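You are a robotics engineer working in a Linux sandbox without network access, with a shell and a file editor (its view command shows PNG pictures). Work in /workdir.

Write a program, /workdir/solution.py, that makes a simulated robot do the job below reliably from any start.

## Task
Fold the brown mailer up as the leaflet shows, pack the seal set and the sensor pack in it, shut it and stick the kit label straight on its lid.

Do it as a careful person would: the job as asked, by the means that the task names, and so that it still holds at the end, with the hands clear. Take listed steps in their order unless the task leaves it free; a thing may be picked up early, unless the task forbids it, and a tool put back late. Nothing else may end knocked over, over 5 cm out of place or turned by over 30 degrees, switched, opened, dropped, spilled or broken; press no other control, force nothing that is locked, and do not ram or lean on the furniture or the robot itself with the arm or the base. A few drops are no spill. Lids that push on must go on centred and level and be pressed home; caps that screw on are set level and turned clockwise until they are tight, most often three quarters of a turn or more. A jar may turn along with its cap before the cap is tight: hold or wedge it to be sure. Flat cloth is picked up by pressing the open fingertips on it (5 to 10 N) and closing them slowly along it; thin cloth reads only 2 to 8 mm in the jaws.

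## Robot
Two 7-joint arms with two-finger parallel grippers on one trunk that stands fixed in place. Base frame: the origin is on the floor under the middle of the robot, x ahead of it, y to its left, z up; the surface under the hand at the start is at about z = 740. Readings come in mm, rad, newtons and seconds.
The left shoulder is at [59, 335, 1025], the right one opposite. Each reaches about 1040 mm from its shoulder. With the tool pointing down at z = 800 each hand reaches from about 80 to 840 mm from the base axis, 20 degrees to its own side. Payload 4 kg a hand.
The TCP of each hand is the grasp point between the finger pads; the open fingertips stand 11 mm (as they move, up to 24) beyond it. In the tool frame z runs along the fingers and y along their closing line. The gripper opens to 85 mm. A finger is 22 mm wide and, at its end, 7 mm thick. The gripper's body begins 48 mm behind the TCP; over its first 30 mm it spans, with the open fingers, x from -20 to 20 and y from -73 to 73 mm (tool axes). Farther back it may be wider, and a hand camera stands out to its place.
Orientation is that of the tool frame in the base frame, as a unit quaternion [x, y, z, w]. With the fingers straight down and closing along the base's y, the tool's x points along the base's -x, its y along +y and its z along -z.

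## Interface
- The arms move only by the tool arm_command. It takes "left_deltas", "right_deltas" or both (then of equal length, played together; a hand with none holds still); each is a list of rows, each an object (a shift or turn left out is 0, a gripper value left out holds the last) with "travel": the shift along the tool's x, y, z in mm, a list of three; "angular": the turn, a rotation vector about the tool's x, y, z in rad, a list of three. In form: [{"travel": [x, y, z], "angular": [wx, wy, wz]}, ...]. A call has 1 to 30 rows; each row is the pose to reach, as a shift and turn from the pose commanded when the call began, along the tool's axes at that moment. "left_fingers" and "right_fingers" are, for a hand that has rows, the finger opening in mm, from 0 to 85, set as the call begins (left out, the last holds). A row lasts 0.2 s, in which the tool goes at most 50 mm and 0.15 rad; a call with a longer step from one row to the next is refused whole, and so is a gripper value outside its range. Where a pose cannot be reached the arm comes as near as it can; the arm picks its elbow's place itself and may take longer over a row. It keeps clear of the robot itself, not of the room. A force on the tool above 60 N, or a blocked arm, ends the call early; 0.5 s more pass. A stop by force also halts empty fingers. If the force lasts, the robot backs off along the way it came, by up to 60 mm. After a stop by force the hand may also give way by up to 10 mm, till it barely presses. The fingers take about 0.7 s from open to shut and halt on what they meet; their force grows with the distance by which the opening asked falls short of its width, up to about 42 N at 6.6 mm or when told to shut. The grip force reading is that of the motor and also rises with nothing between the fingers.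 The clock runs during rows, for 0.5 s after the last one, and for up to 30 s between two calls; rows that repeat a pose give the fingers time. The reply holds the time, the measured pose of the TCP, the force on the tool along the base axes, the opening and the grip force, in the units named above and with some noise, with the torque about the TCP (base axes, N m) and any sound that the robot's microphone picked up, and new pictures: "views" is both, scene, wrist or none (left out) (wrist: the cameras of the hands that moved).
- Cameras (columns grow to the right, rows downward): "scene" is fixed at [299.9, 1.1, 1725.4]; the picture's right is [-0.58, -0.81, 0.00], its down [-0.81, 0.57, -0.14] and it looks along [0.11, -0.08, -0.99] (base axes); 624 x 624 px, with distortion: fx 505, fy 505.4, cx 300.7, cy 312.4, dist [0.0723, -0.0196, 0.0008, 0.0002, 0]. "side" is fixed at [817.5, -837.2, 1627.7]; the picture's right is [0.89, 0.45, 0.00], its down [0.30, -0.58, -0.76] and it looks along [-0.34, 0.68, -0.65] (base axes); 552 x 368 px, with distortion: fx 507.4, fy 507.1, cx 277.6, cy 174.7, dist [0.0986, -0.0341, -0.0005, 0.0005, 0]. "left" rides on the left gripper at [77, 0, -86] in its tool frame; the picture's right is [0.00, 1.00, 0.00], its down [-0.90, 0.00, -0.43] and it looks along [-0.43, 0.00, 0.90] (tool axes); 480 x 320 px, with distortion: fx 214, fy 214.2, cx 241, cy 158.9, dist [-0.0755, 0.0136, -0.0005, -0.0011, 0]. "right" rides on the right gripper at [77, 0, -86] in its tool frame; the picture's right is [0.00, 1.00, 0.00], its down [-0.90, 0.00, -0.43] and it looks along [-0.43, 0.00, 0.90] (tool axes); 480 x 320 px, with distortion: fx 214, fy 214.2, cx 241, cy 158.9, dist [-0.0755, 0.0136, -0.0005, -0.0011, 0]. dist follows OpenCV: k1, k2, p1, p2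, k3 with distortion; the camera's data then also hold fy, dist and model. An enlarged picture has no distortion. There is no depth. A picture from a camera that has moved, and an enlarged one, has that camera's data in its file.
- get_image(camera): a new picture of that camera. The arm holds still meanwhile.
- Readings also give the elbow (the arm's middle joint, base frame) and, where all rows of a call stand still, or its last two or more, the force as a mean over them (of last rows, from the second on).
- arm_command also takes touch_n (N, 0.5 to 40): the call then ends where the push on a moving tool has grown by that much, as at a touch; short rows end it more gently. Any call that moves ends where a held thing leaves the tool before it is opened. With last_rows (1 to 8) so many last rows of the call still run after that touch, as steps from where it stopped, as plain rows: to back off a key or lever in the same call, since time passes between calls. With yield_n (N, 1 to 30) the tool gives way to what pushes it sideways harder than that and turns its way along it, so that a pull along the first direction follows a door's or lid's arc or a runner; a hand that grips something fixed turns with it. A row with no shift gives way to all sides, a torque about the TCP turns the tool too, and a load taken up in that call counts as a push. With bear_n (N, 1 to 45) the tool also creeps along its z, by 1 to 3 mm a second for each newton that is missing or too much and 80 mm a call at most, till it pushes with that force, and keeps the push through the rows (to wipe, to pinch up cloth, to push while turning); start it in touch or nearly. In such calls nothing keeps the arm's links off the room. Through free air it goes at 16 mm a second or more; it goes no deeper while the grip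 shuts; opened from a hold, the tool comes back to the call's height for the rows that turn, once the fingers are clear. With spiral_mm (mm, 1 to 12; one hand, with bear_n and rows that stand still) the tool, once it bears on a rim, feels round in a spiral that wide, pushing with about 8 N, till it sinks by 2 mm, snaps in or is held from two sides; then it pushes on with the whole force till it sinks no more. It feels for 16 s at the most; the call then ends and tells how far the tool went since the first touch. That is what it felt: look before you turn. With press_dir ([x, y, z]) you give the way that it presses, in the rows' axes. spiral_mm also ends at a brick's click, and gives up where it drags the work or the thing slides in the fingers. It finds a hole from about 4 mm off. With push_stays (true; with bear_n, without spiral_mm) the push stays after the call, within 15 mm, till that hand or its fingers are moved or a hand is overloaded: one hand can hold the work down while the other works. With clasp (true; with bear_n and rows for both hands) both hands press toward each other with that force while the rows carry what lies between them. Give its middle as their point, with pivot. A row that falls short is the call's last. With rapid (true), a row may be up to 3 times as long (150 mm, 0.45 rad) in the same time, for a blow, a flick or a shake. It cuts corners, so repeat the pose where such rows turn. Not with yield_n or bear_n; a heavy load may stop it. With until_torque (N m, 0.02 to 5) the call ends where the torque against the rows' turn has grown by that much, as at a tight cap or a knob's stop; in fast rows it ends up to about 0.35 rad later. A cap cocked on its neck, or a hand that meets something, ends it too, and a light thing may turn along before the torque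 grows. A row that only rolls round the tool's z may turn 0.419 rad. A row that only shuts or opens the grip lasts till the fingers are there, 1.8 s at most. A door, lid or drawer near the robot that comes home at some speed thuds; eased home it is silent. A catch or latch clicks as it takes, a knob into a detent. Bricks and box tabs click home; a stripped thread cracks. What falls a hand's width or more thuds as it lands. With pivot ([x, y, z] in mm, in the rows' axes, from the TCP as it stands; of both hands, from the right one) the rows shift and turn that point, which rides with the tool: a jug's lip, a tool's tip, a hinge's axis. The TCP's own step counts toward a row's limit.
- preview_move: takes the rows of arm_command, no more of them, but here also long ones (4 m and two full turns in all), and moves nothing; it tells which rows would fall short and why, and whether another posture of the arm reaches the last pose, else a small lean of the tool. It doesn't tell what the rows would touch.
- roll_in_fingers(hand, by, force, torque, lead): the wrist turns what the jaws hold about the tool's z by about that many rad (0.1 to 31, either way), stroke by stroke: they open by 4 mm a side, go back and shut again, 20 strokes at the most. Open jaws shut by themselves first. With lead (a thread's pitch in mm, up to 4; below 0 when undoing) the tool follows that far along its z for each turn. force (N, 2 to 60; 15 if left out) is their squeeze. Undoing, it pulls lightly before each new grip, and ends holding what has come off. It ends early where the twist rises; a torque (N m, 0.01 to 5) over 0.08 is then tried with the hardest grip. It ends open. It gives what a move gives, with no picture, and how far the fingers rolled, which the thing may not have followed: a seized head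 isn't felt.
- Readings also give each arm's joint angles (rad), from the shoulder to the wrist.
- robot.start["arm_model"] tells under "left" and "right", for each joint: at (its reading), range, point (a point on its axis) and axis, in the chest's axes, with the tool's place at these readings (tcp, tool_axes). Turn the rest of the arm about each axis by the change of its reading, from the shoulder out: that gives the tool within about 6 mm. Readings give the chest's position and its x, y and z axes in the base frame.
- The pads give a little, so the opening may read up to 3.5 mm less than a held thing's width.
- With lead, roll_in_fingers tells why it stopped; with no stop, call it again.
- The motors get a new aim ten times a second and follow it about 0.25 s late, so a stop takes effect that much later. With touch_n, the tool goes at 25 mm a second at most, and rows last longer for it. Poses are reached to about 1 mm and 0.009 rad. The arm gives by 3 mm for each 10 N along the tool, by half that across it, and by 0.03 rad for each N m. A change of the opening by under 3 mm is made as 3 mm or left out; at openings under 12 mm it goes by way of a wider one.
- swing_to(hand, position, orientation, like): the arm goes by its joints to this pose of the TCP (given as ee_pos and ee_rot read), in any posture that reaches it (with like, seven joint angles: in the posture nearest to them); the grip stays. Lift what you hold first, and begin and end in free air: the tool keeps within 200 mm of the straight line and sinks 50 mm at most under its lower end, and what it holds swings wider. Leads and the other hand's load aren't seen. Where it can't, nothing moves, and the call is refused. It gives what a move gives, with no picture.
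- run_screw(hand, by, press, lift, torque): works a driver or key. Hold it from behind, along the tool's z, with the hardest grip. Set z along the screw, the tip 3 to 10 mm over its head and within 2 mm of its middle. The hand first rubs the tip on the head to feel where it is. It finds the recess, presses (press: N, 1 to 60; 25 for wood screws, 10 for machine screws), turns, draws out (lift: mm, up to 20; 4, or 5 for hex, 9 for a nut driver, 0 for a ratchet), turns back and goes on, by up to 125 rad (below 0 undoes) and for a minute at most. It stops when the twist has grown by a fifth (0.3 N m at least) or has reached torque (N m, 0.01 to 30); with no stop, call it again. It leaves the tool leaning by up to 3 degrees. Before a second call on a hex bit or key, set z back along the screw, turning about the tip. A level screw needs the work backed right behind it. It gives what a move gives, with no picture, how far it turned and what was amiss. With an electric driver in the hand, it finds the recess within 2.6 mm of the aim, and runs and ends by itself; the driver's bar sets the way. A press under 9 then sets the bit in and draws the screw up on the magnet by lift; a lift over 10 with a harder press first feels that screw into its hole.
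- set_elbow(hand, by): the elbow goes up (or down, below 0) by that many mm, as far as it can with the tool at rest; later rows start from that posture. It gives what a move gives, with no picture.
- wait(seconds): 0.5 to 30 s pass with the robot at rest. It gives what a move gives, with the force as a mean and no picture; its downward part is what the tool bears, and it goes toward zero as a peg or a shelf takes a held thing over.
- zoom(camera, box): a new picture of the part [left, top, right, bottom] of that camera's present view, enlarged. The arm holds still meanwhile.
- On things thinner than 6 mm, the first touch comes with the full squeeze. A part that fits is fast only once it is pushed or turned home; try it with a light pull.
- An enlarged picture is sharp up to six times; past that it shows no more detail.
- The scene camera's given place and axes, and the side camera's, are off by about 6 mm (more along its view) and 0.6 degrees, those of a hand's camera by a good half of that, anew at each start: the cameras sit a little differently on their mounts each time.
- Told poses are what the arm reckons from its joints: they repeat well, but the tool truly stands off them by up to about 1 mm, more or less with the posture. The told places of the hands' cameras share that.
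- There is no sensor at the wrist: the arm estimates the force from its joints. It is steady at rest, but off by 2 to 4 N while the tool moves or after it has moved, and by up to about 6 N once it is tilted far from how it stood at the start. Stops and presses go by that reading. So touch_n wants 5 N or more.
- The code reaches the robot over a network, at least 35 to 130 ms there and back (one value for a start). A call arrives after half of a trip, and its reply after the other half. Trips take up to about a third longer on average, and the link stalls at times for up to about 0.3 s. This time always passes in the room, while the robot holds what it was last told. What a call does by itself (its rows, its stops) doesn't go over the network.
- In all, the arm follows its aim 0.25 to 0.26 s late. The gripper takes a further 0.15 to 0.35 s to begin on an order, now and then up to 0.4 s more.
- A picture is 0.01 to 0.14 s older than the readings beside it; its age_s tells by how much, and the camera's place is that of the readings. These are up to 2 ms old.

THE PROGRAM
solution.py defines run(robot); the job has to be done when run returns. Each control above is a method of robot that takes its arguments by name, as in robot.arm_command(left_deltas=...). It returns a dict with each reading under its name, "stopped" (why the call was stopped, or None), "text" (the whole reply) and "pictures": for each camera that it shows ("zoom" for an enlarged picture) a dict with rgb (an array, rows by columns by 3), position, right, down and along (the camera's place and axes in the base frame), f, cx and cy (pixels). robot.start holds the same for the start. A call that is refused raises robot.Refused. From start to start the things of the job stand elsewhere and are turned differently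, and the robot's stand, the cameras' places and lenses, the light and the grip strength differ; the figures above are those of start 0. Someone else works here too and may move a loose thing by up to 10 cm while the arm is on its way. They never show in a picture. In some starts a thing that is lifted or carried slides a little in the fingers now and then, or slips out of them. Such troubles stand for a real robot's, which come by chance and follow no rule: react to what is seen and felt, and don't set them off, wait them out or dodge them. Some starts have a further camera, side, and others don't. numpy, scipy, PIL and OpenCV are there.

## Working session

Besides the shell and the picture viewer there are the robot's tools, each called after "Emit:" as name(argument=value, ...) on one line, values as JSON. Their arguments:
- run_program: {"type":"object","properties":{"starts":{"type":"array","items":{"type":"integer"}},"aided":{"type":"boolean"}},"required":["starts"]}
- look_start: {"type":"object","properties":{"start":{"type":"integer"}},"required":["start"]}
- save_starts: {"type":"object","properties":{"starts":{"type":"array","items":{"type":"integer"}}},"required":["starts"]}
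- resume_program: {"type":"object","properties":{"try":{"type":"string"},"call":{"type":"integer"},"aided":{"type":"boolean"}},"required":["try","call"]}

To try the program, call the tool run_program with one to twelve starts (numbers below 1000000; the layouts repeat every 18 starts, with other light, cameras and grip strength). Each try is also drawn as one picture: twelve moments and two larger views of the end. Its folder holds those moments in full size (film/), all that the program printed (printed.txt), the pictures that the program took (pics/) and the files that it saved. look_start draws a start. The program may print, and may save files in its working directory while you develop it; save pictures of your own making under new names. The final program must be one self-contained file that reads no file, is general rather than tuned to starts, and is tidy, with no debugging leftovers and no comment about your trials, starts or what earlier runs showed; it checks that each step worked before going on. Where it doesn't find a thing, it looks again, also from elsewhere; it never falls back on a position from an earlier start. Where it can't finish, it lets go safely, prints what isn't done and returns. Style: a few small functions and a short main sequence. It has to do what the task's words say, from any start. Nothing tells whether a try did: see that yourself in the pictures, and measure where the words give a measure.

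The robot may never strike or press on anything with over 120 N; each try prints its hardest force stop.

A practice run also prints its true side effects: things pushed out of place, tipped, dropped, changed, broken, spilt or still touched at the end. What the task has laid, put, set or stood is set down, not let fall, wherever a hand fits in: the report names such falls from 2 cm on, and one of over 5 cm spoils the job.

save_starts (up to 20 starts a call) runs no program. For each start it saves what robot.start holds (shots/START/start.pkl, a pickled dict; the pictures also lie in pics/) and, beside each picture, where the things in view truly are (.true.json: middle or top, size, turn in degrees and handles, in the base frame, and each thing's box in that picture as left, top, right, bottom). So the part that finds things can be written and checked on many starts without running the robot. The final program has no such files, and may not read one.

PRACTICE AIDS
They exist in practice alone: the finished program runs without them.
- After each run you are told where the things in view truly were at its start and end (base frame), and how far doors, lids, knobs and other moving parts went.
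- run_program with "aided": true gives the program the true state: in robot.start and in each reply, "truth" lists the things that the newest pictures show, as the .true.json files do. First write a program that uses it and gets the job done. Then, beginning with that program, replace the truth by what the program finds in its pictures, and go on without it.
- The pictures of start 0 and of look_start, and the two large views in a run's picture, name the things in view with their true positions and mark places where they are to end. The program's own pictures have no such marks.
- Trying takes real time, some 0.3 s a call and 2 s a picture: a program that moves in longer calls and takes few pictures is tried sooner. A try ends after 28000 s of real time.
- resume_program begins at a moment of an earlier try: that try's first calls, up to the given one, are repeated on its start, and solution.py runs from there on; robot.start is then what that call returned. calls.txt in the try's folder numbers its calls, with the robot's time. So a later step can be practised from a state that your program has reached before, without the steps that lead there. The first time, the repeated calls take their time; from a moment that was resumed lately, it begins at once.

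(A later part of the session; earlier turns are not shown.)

View /workdir/tmp/a.png

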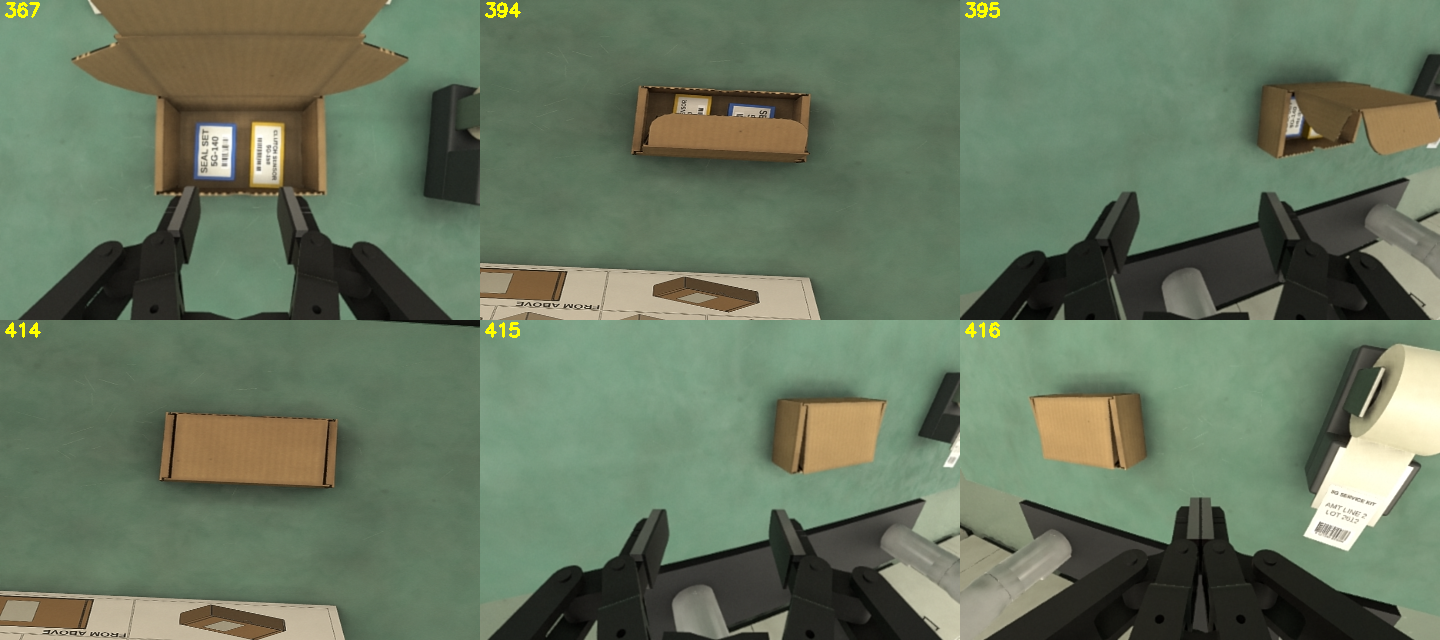

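```bash
cd /workdir/dev; wc -l p/*.py; cat p/a_core.py p/b_shapes.py
```

```text
  111 p/a_core.py
   65 p/b_shapes.py
  237 p/c_view.py
  139 p/d_arms.py
  178 p/e_room.py
  267 p/f_walls.py
   41 p/g_pack.py
  118 p/h_lid.py
   94 p/i_label.py
   29 p/z_run.py
 1279 total
"""Folds the brown mailer, packs the seal set and the sensor pack, shuts it and sticks the kit label on.

Lengths are in mm and angles in degrees. The mailer's frame has its origin under the middle of
the base panel, u to the right, v toward the lid and z up.
"""
import re
from contextlib import suppress

import cv2
import numpy as np
from scipy.ndimage import distance_transform_edt
from scipy.optimize import least_squares
from scipy.spatial.transform import Rotation

TABLE = 740.0
CARD = 2.8
LEFT, RIGHT = -1, 1
NAME = {LEFT: "left", RIGHT: "right"}
U, V, UP = np.eye(3)


class Failed(Exception):
    """A step could not be done."""


class Bumped(Failed):
    """A hand ran into something."""


# ---------------------------------------------------------------- geometry

def vec(*parts):
    return np.array(parts, float)


def sin(degrees):
    return np.sin(np.radians(degrees))


def cos(degrees):
    return np.cos(np.radians(degrees))


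def wrap(degrees, period=360):
    """The same angle, within half a period of zero."""
    return (degrees + period / 2) % period - period / 2


def turn(axis, degrees):
    return Rotation.from_rotvec(axis * np.radians(degrees)).as_matrix()


def steps(first, last, step):
    """Even steps, none longer than step, with both ends."""
    return np.linspace(first, last, int(np.ceil(abs(last - first) / step)) + 1)


def arc(hinge, outward, radius, angle):
    """A point that has swung up about a level hinge."""
    return hinge + radius * (outward * cos(angle) + UP * sin(angle))


def finger_reach(opening):
    """How far the fingertips stand beyond the TCP."""
    return np.sqrt(57.5 ** 2 - (opening / 2 - 5.5) ** 2) - 33


def attitude(side, heading=0, out=0, back=0):
    """Tool axes for a hand that points down. heading turns the camera from the lid's side
    outward; out and back lean the wrist outward and toward the lid."""
    down = np.array([V, U, -UP]).T
    return turn(U, -back) @ turn(V, side * out) @ turn(UP, -side * heading) @ down


def lowest(tool, opening=0):
    """How far the lowest corner of the fingertips is under their middle."""
    return 11 * abs(tool[2, 0]) + (opening / 2 + 7) * abs(tool[2, 1])


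class Frame:
    """A frame on the table: x, y and the direction of its u axis."""

    def __init__(self, x, y, yaw=-90):
        self.x, self.y, self.yaw = x, y, yaw
        self.origin = vec(x, y, TABLE)
        self.axes = turn(UP, yaw)

    def world(self, points):
        return self.origin + np.asarray(points, float) @ self.axes.T

    def local(self, points):
        return (np.asarray(points, float) - self.origin) @ self.axes

    def shifted(self, by, turned=0):
        return Frame(*self.world(by)[:2], self.yaw + turned)

    def distance(self, other):
        return np.hypot(self.x - other.x, self.y - other.y)

    def pose(self, point, tool, opening=0, finger=None):
        """The TCP pose that puts the middle of the fingertips at a point or, with a direction
        given as finger, the inner tip edge of the finger on that side."""
        offset = vec(0, 0, finger_reach(opening))
        if finger is not None:
            offset[1] = np.sign(tool[:, 1] @ finger) * opening / 2
        return self.world(point - tool @ offset), self.axes @ tool


MIDDLE = Frame(480, 0)


# ---------------------------------------------------------------- shapes of the things

def rectangle(half_width, length, first=0):
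    return [(-half_width, first), (half_width, first), (half_width, length), (-half_width, length)]


def slab(outline, bottom, top):
    """The corners of a convex body with an outline in u and v."""
    return np.array([(u, v, z) for u, v in outline for z in (bottom, top)], float)


EAR = [(2, 0), (2, 42.5), (6, 46.5), (38, 46.5), (53, 21), (54.5, 0)]
WING = [(0.5, 0), (6.5, 16), (13, 25), (20.5, 32), (37, 43.5), (45, 47.5), (74.5, 47.5), (92, 0)]
TUCK = [(-72, 0), (72, 0), (72, 30), (65, 44), (50, 50), (-50, 50), (-65, 44), (-72, 30)]

# name: (parent, direction from the parent, distance of the crease, outline along and from the crease)
PANELS = {"front": ("base", -V, 51.5, rectangle(85, 56)),
          "back": ("base", V, 51.5, rectangle(85, 57)),
          "lid": ("back", V, 57, rectangle(77, 99.7)),
          "tuck": ("lid", V, 99.7, TUCK)}
for way, word in NAME.items():
    PANELS.update({f"{word} front ear": ("front", way * U, 85, EAR),
                   f"{word} back ear": ("back", way * U, 85, EAR),
                   f"{word} wing": ("lid", way * U, 77, WING),
                   f"{word} outer": ("base", way * U, 88, rectangle(52.5, 57)),
                   f"{word} top": (f"{word} outer", V, 57, rectangle(48, 7)),
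                   f"{word} inner": (f"{word} top", V, 7, [(-48, 0), (48, 0), (45.5, 54.5), (-45.5, 54.5)])})


def mailer_shape(folds):
    """The mailer's panels as convex bodies, with its creases folded by these angles."""
    placed = {"base": (UP * CARD / 2, np.eye(3))}
    bodies = [slab(rectangle(88, 51.5, -51.5), 0, CARD)]
    for name, (parent, outward, distance, outline) in PANELS.items():
        origin, axes = placed[parent]
        c, s = cos(folds.get(name, 0)), sin(folds.get(name, 0))
        origin = origin + axes @ outward * distance
        axes = axes @ np.array([abs(outward[[1, 0, 2]]), c * outward + s * UP, c * UP - s * outward]).T
        placed[name] = origin, axes
        bodies.append(origin + slab(outline, -CARD / 2, CARD / 2) @ axes.T)
    return bodies


class Thing:
    """A thing to find: its kind of surface, the colour that marks it, the least part of it that shows
    as that kind, the most of its rim that may, and convex bodies. The first body is the thing itself,
    long along v; the others are joined to it."""

    def __init__(self, name, kind, mark, fill, spill, *bodies):
        self.name, self.kind, self.mark, self.fill, self.spill, self.bodies = name, kind, mark, fill, spill, bodies
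        self.width = np.ptp(bodies[0][:, 0])
        self.top = bodies[0][:, 2].max()


SEAL_SET = Thing("seal set", "pack", "blue", 0.45, 0.35, slab(rectangle(25, 35, -35), 0, 16))
SENSOR_PACK = Thing("sensor pack", "pack", "yellow", 0.45, 0.35, slab(rectangle(20, 40, -40), 0, 17))
LABEL = Thing("kit label", "white", "white", 0.7, 0.04, slab(rectangle(26, 36, -36), 75, 75),
              slab(rectangle(33, 70, 3.5), 74, 74), slab(rectangle(29, 155, 80), 74, 100))
HELD_LABEL = Thing("kit label", "white", "white", 0.5, 0.3,
                   vec((-25, -36, 58), (-25, 36, 58), (25, 36, 74), (25, -36, 74)))
STUCK_LABEL = Thing("kit label", "white", "white", 0.5, 0.3, slab(rectangle(26, 36, -36), 59, 59))
DISPENSER = slab(rectangle(45, 170, -38), 0, 0)
```

```bash
cd /workdir/dev; cat p/c_view.py p/d_arms.py
```

```text
# ---------------------------------------------------------------- seeing

def ramp(value, zero, one):
    """A soft threshold."""
    return np.clip((value - zero) / (one - zero), 0, 1)


def sort_colours(rgb):
    """How much each pixel looks like each kind of surface, judged against the table's green."""
    red, green, blue = cv2.split(np.log(cv2.GaussianBlur(rgb.astype(np.float32), (0, 0), 0.7) + 3))
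    table = (red - green < -0.12) & (blue - green < 0.05) & (green > 3.7)
    if not table.any():
        raise Failed("the table is not in view")
    warm, cool, light = (tone - np.median(tone[table]) for tone in (red - green, blue - green, green))
    blue, pale = ramp(cool - warm, 0.15, 0.45), ramp(light, 0.15, 0.3)
    yellow = ramp(cool, -0.15, -0.3) * ramp(warm + cool, 0.1, -0.02) * ramp(light, -1.2, -0.8)
    brown = ramp(warm - cool, 0.27, 0.45) * (1 - yellow)
    return {"table": ramp(warm, 0.22, 0.1) * ramp(abs(cool), 0.25, 0.12) * ramp(light, -0.75, -0.5),
            "card": brown * ramp(light, -1.6, -1.3) * ramp(light, 0.4, 0.25),
            "white": ramp(warm, 0.08, 0.16) * ramp(warm - cool, 0.45, 0.3) * ramp(light, 0.1, 0.35),
            "pack": np.max([blue, yellow, pale * ramp(warm, 0.08, 0.16)], 0), "blue": blue, "yellow": yellow}


def project(picture, rays):
    """The column and row at which each ray, in the camera's axes, shows in a picture."""
    x, y = np.moveaxis(rays[..., :2] / np.maximum(rays[..., 2:], 1), -1, 0)
    k1, k2, p1, p2, k3 = picture.get("dist", np.zeros(5))
    r2 = np.minimum(x * x + y * y, 3)
    bend = 1 + r2 * (k1 + r2 * (k2 + r2 * k3))
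    column = picture["cx"] + picture["f"] * (x * bend + 2 * p1 * x * y + p2 * (r2 + 2 * x * x))
    row = picture["cy"] + picture.get("fy", picture["f"]) * (y * bend + 2 * p2 * x * y + p1 * (r2 + 2 * y * y))
    return np.float32(column), np.float32(row)


class View:
    """A picture laid out flat, as seen from above, on a level square of this radius about a point."""

    def __init__(self, picture, eye, axes, centre, radius, cell):
        self.eye, self.axes, self.level, self.cell = eye, axes, centre[2], cell
        ticks = np.arange(-radius, radius, cell)
        self.corner = centre[:2] - radius
        grid = centre + np.dstack([*np.meshgrid(ticks, ticks), np.zeros((len(ticks),) * 2)])
        maps = project(picture, (grid - eye) @ axes)
        self.seen = {kind: cv2.remap(share, *maps, cv2.INTER_LINEAR)
                     for kind, share in sort_colours(picture["rgb"]).items()}
        self.shown = cv2.remap(np.ones(picture["rgb"].shape[:2], np.float32), *maps, cv2.INTER_LINEAR)

    def contrast(self, kind):
        """Positive on that kind of surface, negative on what it may lie on and zero on the rest."""
        return self.seen[kind] - self.seen["table"] - (kind != "card") * self.seen["card"]

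    def outlines(self, frame, bodies):
        """The outline of each convex body in the view, in x and y."""
        for body in bodies:
            rays = frame.world(body) - self.eye
            flat = self.eye[:2] + rays[:, :2] * (self.level - self.eye[2]) / rays[:, 2:]
            yield flat[cv2.convexHull(flat.astype(np.float32), returnPoints=False)[:, 0]]

    def paint(self, frame, bodies):
        """A mask of where a thing shows."""
        mask = np.zeros_like(self.seen["table"])
        for outline in self.outlines(frame, bodies):
            cv2.fillConvexPoly(mask, np.int32((outline - self.corner) / self.cell * 16), 1, shift=4)
        return mask

    def cover(self, frame, bodies, margin):
        """A mask of where a thing shows, with a margin round it."""
        return distance_transform_edt(self.paint(frame, bodies) == 0) * self.cell <= margin

    def share(self, kind, frame, bodies):
        """The part of a thing's outline, as far as it is in view, that is filled with that kind of surface."""
        mask = self.paint(frame, bodies) * self.shown
        return (self.seen[kind] * mask).sum() / max(mask.sum(), 1)

    def search(self, kind, mark, bodies, yaws):
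        """Where in the view, close to its mark's colour, a thing stands out best from a rim round it."""
        middle = self.corner + len(self.seen["table"]) * self.cell / 2
        shrink = lambda image: cv2.resize(image, None, fx=1 / 2, fy=1 / 2, interpolation=cv2.INTER_AREA)
        near = distance_transform_edt(self.seen[mark] < 0.5) * self.cell < 30
        contrast, best = shrink(near * (self.contrast(kind) + (kind != mark) * self.seen[mark])), (-np.inf, None)
        disc = cv2.getStructuringElement(cv2.MORPH_ELLIPSE, (int(10 / self.cell) * 2 + 1,) * 2)
        for yaw in yaws:
            mask = self.paint(Frame(*middle, yaw), bodies)
            pattern = shrink(2 * mask - cv2.dilate(mask, disc))
            x, y, width, height = cv2.boundingRect(np.uint8(pattern != 0))
            scores = cv2.matchTemplate(contrast, pattern[y:y + height, x:x + width], cv2.TM_CCORR)
            _, score, _, at = cv2.minMaxLoc(scores)
            if score > best[0]:
                best = score, Frame(*(middle + (vec(*at) - (x, y)) * 2 * self.cell), yaw)
        return best[1]

    def edges(self, kind, frame, bodies, within):
        """Points near a thing's outline at which its surface borders on the background."""
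        contrast, near = self.contrast(kind), np.ones((int(3 / self.cell) * 2 + 3,) * 2)
        mask = np.uint8(contrast > 0.05)
        border = (mask > cv2.erode(mask, np.ones((2, 2)))) | (mask < cv2.dilate(mask, np.ones((2, 2))))
        border &= (cv2.dilate(contrast, near) > 0.6) & (cv2.erode(contrast, near) < -0.6)
        points = self.corner + (np.argwhere(border)[:, ::-1] - 0.5) * self.cell
        points = points[::len(points) // 600 + 1]
        return points[abs(self.gaps(points, frame, bodies)) < within]

    def gaps(self, points, frame, bodies):
        """How far each point lies outside a thing's outline."""
        gaps = []
        for outline in self.outlines(frame, bodies):
            normals = (np.roll(outline, -1, 0) - outline) @ [[0, -1], [1, 0]]
            normals /= np.linalg.norm(normals, axis=1, keepdims=True) + 1e-9
            gaps.append((points @ normals.T - (outline * normals).sum(1)).max(1))
        return np.min(gaps, 0)


def solve(misses, spreads):
    """The small changes, each about as wide as its spread, that best explain the misses (mm)."""
    changes = np.zeros(len(spreads))
    for tolerance in (4, 1):
        def residuals(trial):
            miss = misses(trial * spreads) / tolerance
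            return np.r_[0.5 * np.sign(miss) * np.sqrt(np.log1p(miss ** 2)), trial]
        changes = least_squares(residuals, changes, ftol=1e-4, max_nfev=12).x
    return changes * spreads


def fit(views, kind, frame, shape, count=0):
    """Lays a thing's outline on the edges seen. shape gives its bodies for count changes of angle."""
    edges = [view.edges(kind, frame, shape(np.zeros(count)), 10) for view in views]

    def misses(changes):
        moved, bodies = frame.shifted(changes[:3] * (1, 1, 0), changes[2]), shape(changes[3:])
        return np.concatenate([view.gaps(points, moved, bodies) for view, points in zip(views, edges)])
    changes = solve(misses, np.r_[10, 10, 5, [5] * count])
    return frame.shifted(changes[:3] * (1, 1, 0), changes[2]), changes[3:]


class Eyes:
    """Takes pictures, knowing how each camera sits off its given place."""

    def __init__(self, robot):
        self.robot = robot
        self.errors = {camera: np.zeros(6) for camera in ("scene", *NAME.values())}

    def mount(self, picture, error):
        """The camera's true place and axes."""
        axes = np.array([picture[axis] for axis in ("right", "down", "along")]).T
        return picture["position"] + axes @ error[:3], axes @ Rotation.from_rotvec(error[3:6]).as_matrix()

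    def take(self, camera, centre=None, radius=None):
        """A picture; the scene camera's is enlarged if a part of the table is named."""
        if camera != "scene" or centre is None:
            return dict(self.robot.get_image(camera=camera)["pictures"][camera], camera=camera)
        whole = self.robot.start["pictures"]["scene"]
        eye, axes = self.mount(whole, self.errors[camera])
        right, down, along = (centre - eye) @ axes
        corners = (vec(right, down) + [[-radius], [radius]]) * whole["f"] / along + (whole["cx"], whole["cy"])
        box = np.clip(corners, 0, whole["rgb"].shape[1::-1]).astype(int).ravel().tolist()
        if min(box[2] - box[0], box[3] - box[1]) < 20:
            return self.take(camera)
        return dict(self.robot.zoom(camera=camera, box=box)["pictures"]["zoom"], camera=camera)

    def lay(self, picture, centre, radius):
        return View(picture, *self.mount(picture, self.errors[picture["camera"]]), centre, radius, radius / 260)

    def calibrate(self, pictures, box):
        """Learns the cameras' errors from pictures of the flat mailer taken from several sides."""
        blank, cameras = mailer_shape({}), list(self.errors)
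        views = [self.lay(picture, box.world(60 * V), 260) for picture in pictures]
        edges = [view.edges("card", fit([view], "card", box, lambda _: blank)[0], blank, 5) for view in views]

        def misses(changes):
            frame, found = box.shifted(changes[:3] * (1, 1, 0), changes[2]), []
            for picture, view, points in zip(pictures, views, edges):
                error = changes[3:].reshape(3, 7)[cameras.index(picture["camera"])]
                eye, axes = self.mount(picture, error)
                rays = (np.c_[points, [TABLE] * len(points)] - view.eye) @ view.axes @ axes.T
                flat = eye[:2] + rays[:, :2] * (TABLE - eye[2]) / rays[:, 2:]
                found.append(view.gaps(flat, frame, blank) - error[6])
            return np.concatenate(found)
        hand = [2.5] * 3 + [0.004] * 3 + [0.5]
        changes = solve(misses, np.r_[20, 20, 3, 6, 6, 12, [0.008] * 3, 0.5, hand, hand])
        self.errors = dict(zip(cameras, changes[3:].reshape(3, 7)[:, :6]))

    def find(self, thing, pictures, near, radius):
        """Where a pack or the label is, by the picture that shows it best, or None."""
        found, level = [(0, None)], thing.top * UP
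        for picture in pictures:
            wide = self.lay(picture, near.world(level), radius)
            place = wide.search(thing.kind, thing.mark, thing.bodies, range(-175, 0, 5))
            view = self.lay(picture, place.world(level), 130)
            place = fit([view], thing.kind, place, lambda _: thing.bodies[:2])[0]
            rim = view.cover(place, thing.bodies[:1], 12) & ~view.cover(place, thing.bodies, 4)
            table, card, spilt = (view.seen[kind][rim].mean() for kind in ("table", "card", thing.kind))
            filled, marked = (view.share(kind, place, thing.bodies) for kind in (thing.kind, thing.mark))
            if filled > thing.fill and marked > 0.03 and spilt < thing.spill and table + card > 0.5:
                x, y = (view.edges(thing.kind, place, thing.bodies[:1], 2.5) - place.origin[:2]).T
                found.append((len(np.unique(np.degrees(np.arctan2(y, x)) // 10)) / 36, place))
        outline_seen, place = max(found, key=lambda one: one[0])
        return place if outline_seen > 0.3 else None


class Mailer:
    """What is known of the mailer: its frame and the angles of its creases."""

    def __init__(self, eyes, frame):
        self.eyes, self.frame, self.folds = eyes, frame, {}

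    def expect(self, angle, *creases):
        self.folds.update(dict.fromkeys(creases, angle))

    def scan(self, views, crease):
        """The angle of a crease at which the outline covers most card and least table."""
        def score(angle):
            bodies = mailer_shape({**self.folds, crease: angle})
            covered = sum((view.paint(self.frame, bodies) * view.contrast("card")).sum() for view in views)
            return covered - 3 * abs(angle - self.folds.get(crease, 0))
        self.folds[crease] = max(range(-40 if crease == "lid" else 0, 125, 5), key=score)

    def look(self, *doubtful, hands=(), held=False):
        """Finds the mailer anew, and the angles of the doubtful creases. Returns its frame.
        A mailer that is held can't have gone far and isn't searched for."""
        for _ in range(3):
            before, centre = self.frame, self.frame.world(45 * V)
            pictures = [self.eyes.take(camera, centre, 260) for camera in ["scene"] + [NAME[side] for side in hands]]
            wide = self.eyes.lay(pictures[0], centre, 390)
            views = [self.eyes.lay(picture, centre, 260) for picture in pictures]
            for _ in range(1 + bool(doubtful)):
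                if not held:
                    self.frame = wide.search("card", "card", mailer_shape(self.folds), before.yaw + steps(-45, 45, 3))
                for crease in doubtful:
                    self.scan(views, crease)
            if self.frame.distance(before) < 40:
                break
        loose = sorted({*doubtful} | {"front", "back", "lid"} & {*self.folds})
        refolded = lambda by: {**self.folds, **{crease: self.folds[crease] + b for crease, b in zip(loose, by)}}
        self.frame, by = fit(views, "card", self.frame, lambda by: mailer_shape(refolded(by)), len(loose))
        self.folds = refolded(by)
        return self.frame


# ---------------------------------------------------------------- moving

class Arms:
    """Moves both hands through absolute poses, each a position and the tool's axes."""

    def __init__(self, robot):
        self.robot, self.reply, self.clicked = robot, robot.start, False
        self.aim = {side: self.pose(side) for side in NAME}

    def read(self, side, what):
        return np.array(self.reply[f"{NAME[side]}_{what}"], float)

    def pose(self, side):
        return self.read(side, "ee_pos"), Rotation.from_quat(self.read(side, "ee_rot")).as_matrix()

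    def tip(self, side, finger=None):
        """The middle of the fingertips, or the inner tip edge of the finger in that direction."""
        position, axes = self.pose(side)
        opening = max(float(self.read(side, "grip_width")), 0)
        across = 0 if finger is None else np.sign(axes[:, 1] @ finger) * opening / 2
        return position + axes @ vec(0, across, finger_reach(opening))

    def rows(self, side, poses, step):
        """The way through the poses, cut into rows."""
        rows, (p0, r0) = [], self.aim[side]
        for p, r in poses if isinstance(poses, list) else [poses]:
            swing = Rotation.from_matrix(r0.T @ r).as_rotvec()
            count = int(np.ceil(max(np.linalg.norm(p - p0) / step, np.linalg.norm(swing) / 0.13, 1e-6)))
            for share in np.arange(1, count + 1) / count:
                rows.append((p0 + share * (p - p0), r0 @ Rotation.from_rotvec(share * swing).as_matrix()))
            p0, r0 = p, r
        return rows

    def deltas(self, side, rows):
        p0, r0 = self.aim[side]
        return [{"travel": (r0.T @ (p - p0)).tolist(), "angular": Rotation.from_matrix(r0.T @ r).as_rotvec().tolist()}
                for p, r in rows]

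    def move(self, paths, step=35, fingers=None, carrying=False, **options):
        """Plays {side: pose or list of poses}, with fingers as {side: opening}. False if it ended
        early. Unless it is carrying something, card that slips from the jaws doesn't end it."""
        rows = {side: self.rows(side, poses, step) for side, poses in paths.items()}
        count = max(map(len, rows.values()))
        rows = {side: path + path[-1:] * (count - len(path)) for side, path in rows.items()}
        call = {NAME[side] + "_deltas": self.deltas(side, path[:30]) for side, path in rows.items()}
        call.update({NAME[side] + "_fingers": float(opening) for side, opening in (fingers or {}).items()})
        self.reply = self.robot.arm_command(**call, **options)
        self.clicked |= "click" in self.reply["text"]
        short = self.reply["stopped"] or "out of reach" in self.reply["text"]
        for side, path in rows.items():
            self.aim[side] = self.pose(side) if short or "bear_n" in options else path[:30][-1]
        if self.reply["stopped"]:
            self.aim = {side: self.pose(side) for side in NAME}
            if re.search("passed its limit|blocked", self.reply["text"]):
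                raise Bumped("a hand ran into something")
        slipped = re.search(r"in row (\d+).*held thing left", self.reply["text"])
        if slipped and not carrying:
            done = min(int(slipped[1]), count - 1)
        elif short or count <= 30:
            return not short
        else:
            done = 30
        return self.move({side: path[done:] for side, path in rows.items()}, step, None, carrying, **options)

    def grip(self, side, opening, rows=5):
        """Sets the jaws with the hand at rest; returns the width that they come to."""
        self.move({side: [self.aim[side]] * rows}, fingers={side: opening})
        return float(self.read(side, "grip_width"))

    def bear(self, side, force):
        """Presses straight down and stays so."""
        down = self.aim[side][1].T @ -UP
        self.move({side: [self.aim[side]] * 8}, bear_n=force, push_stays=True, press_dir=down.tolist())

    def rise(self, by, *sides):
        self.move({side: (self.aim[side][0] + by * UP, self.aim[side][1]) for side in sides})

    def swing(self, side, pose):
        """Goes to a pose in the posture that leaves the wrist most room."""
        position, orientation = pose[0].tolist(), Rotation.from_matrix(pose[1]).as_quat().tolist()
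        self.reply = self.robot.swing_to(hand=NAME[side], position=position, orientation=orientation,
                                         like=[0, 0.4, 0, 1.7, 0, 1.1, 0])
        self.aim[side] = self.pose(side) if self.reply["stopped"] else pose

    def relax(self, poses, **options):
        """Shifts the hands as they are turned, then swings them. A wrist that has got bent
        the wrong way is straightened first."""
        self.move({side: (pose[0], self.aim[side][1]) for side, pose in poses.items()}, **options)
        for side, pose in poses.items():
            try:
                self.swing(side, pose)
            except self.robot.Refused:
                straight = MIDDLE.pose(vec(side * 330, 130, 380), attitude(side, 0, 0, -55))
                self.move({side: straight})
                self.swing(side, straight)
                self.swing(side, pose)


def spare_reach(side, pose):
    """How far the wrist is, for a pose, from being too near to its shoulder or too far."""
    distance = np.linalg.norm(pose[0] - 310 * pose[1][:, 2] - (59, -335 * side, 1025))
    return min(distance - 250, 730 - distance)


def park(arms, box, *sides):
    """Takes hands, or both, out of the way beside the mailer, where their cameras see it."""
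    arms.relax({side: box.pose(vec(side * 260, 0, 200), attitude(side, 0, 20)) for side in sides or NAME})


def get_ready(arms):
    """Both hands high beside the work, with their cameras looking back at it."""
    poses = {side: MIDDLE.pose(vec(side * 290, -30, 290), attitude(side)) for side in NAME}
    arms.relax(poses, fingers={LEFT: 0, RIGHT: 0})


def let_go(arms):
    """Sets down a pack that is held, opens both hands and lifts them clear."""
    for side in NAME:
        width, (position, axes) = float(arms.read(side, "grip_width")), arms.aim[side]
        with suppress(Bumped):
            if width > 30 and arms.read(side, "grip_force") > 15:
                arms.move({side: (position - (arms.tip(side)[2] - TABLE) * UP, axes)}, step=5, touch_n=10)
            arms.grip(side, min(width + 25, 85))
    with suppress(Bumped):
        arms.rise(130, LEFT, RIGHT)


def insist(what, step, arms, *arguments):
    """Repeats a step until it tells that it has worked."""
    for _ in range(5):
        try:
            if step(arms, *arguments):
                return
        except (Bumped, arms.robot.Refused):
            let_go(arms)
            get_ready(arms)
    raise Failed(f"could not {what}")
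```

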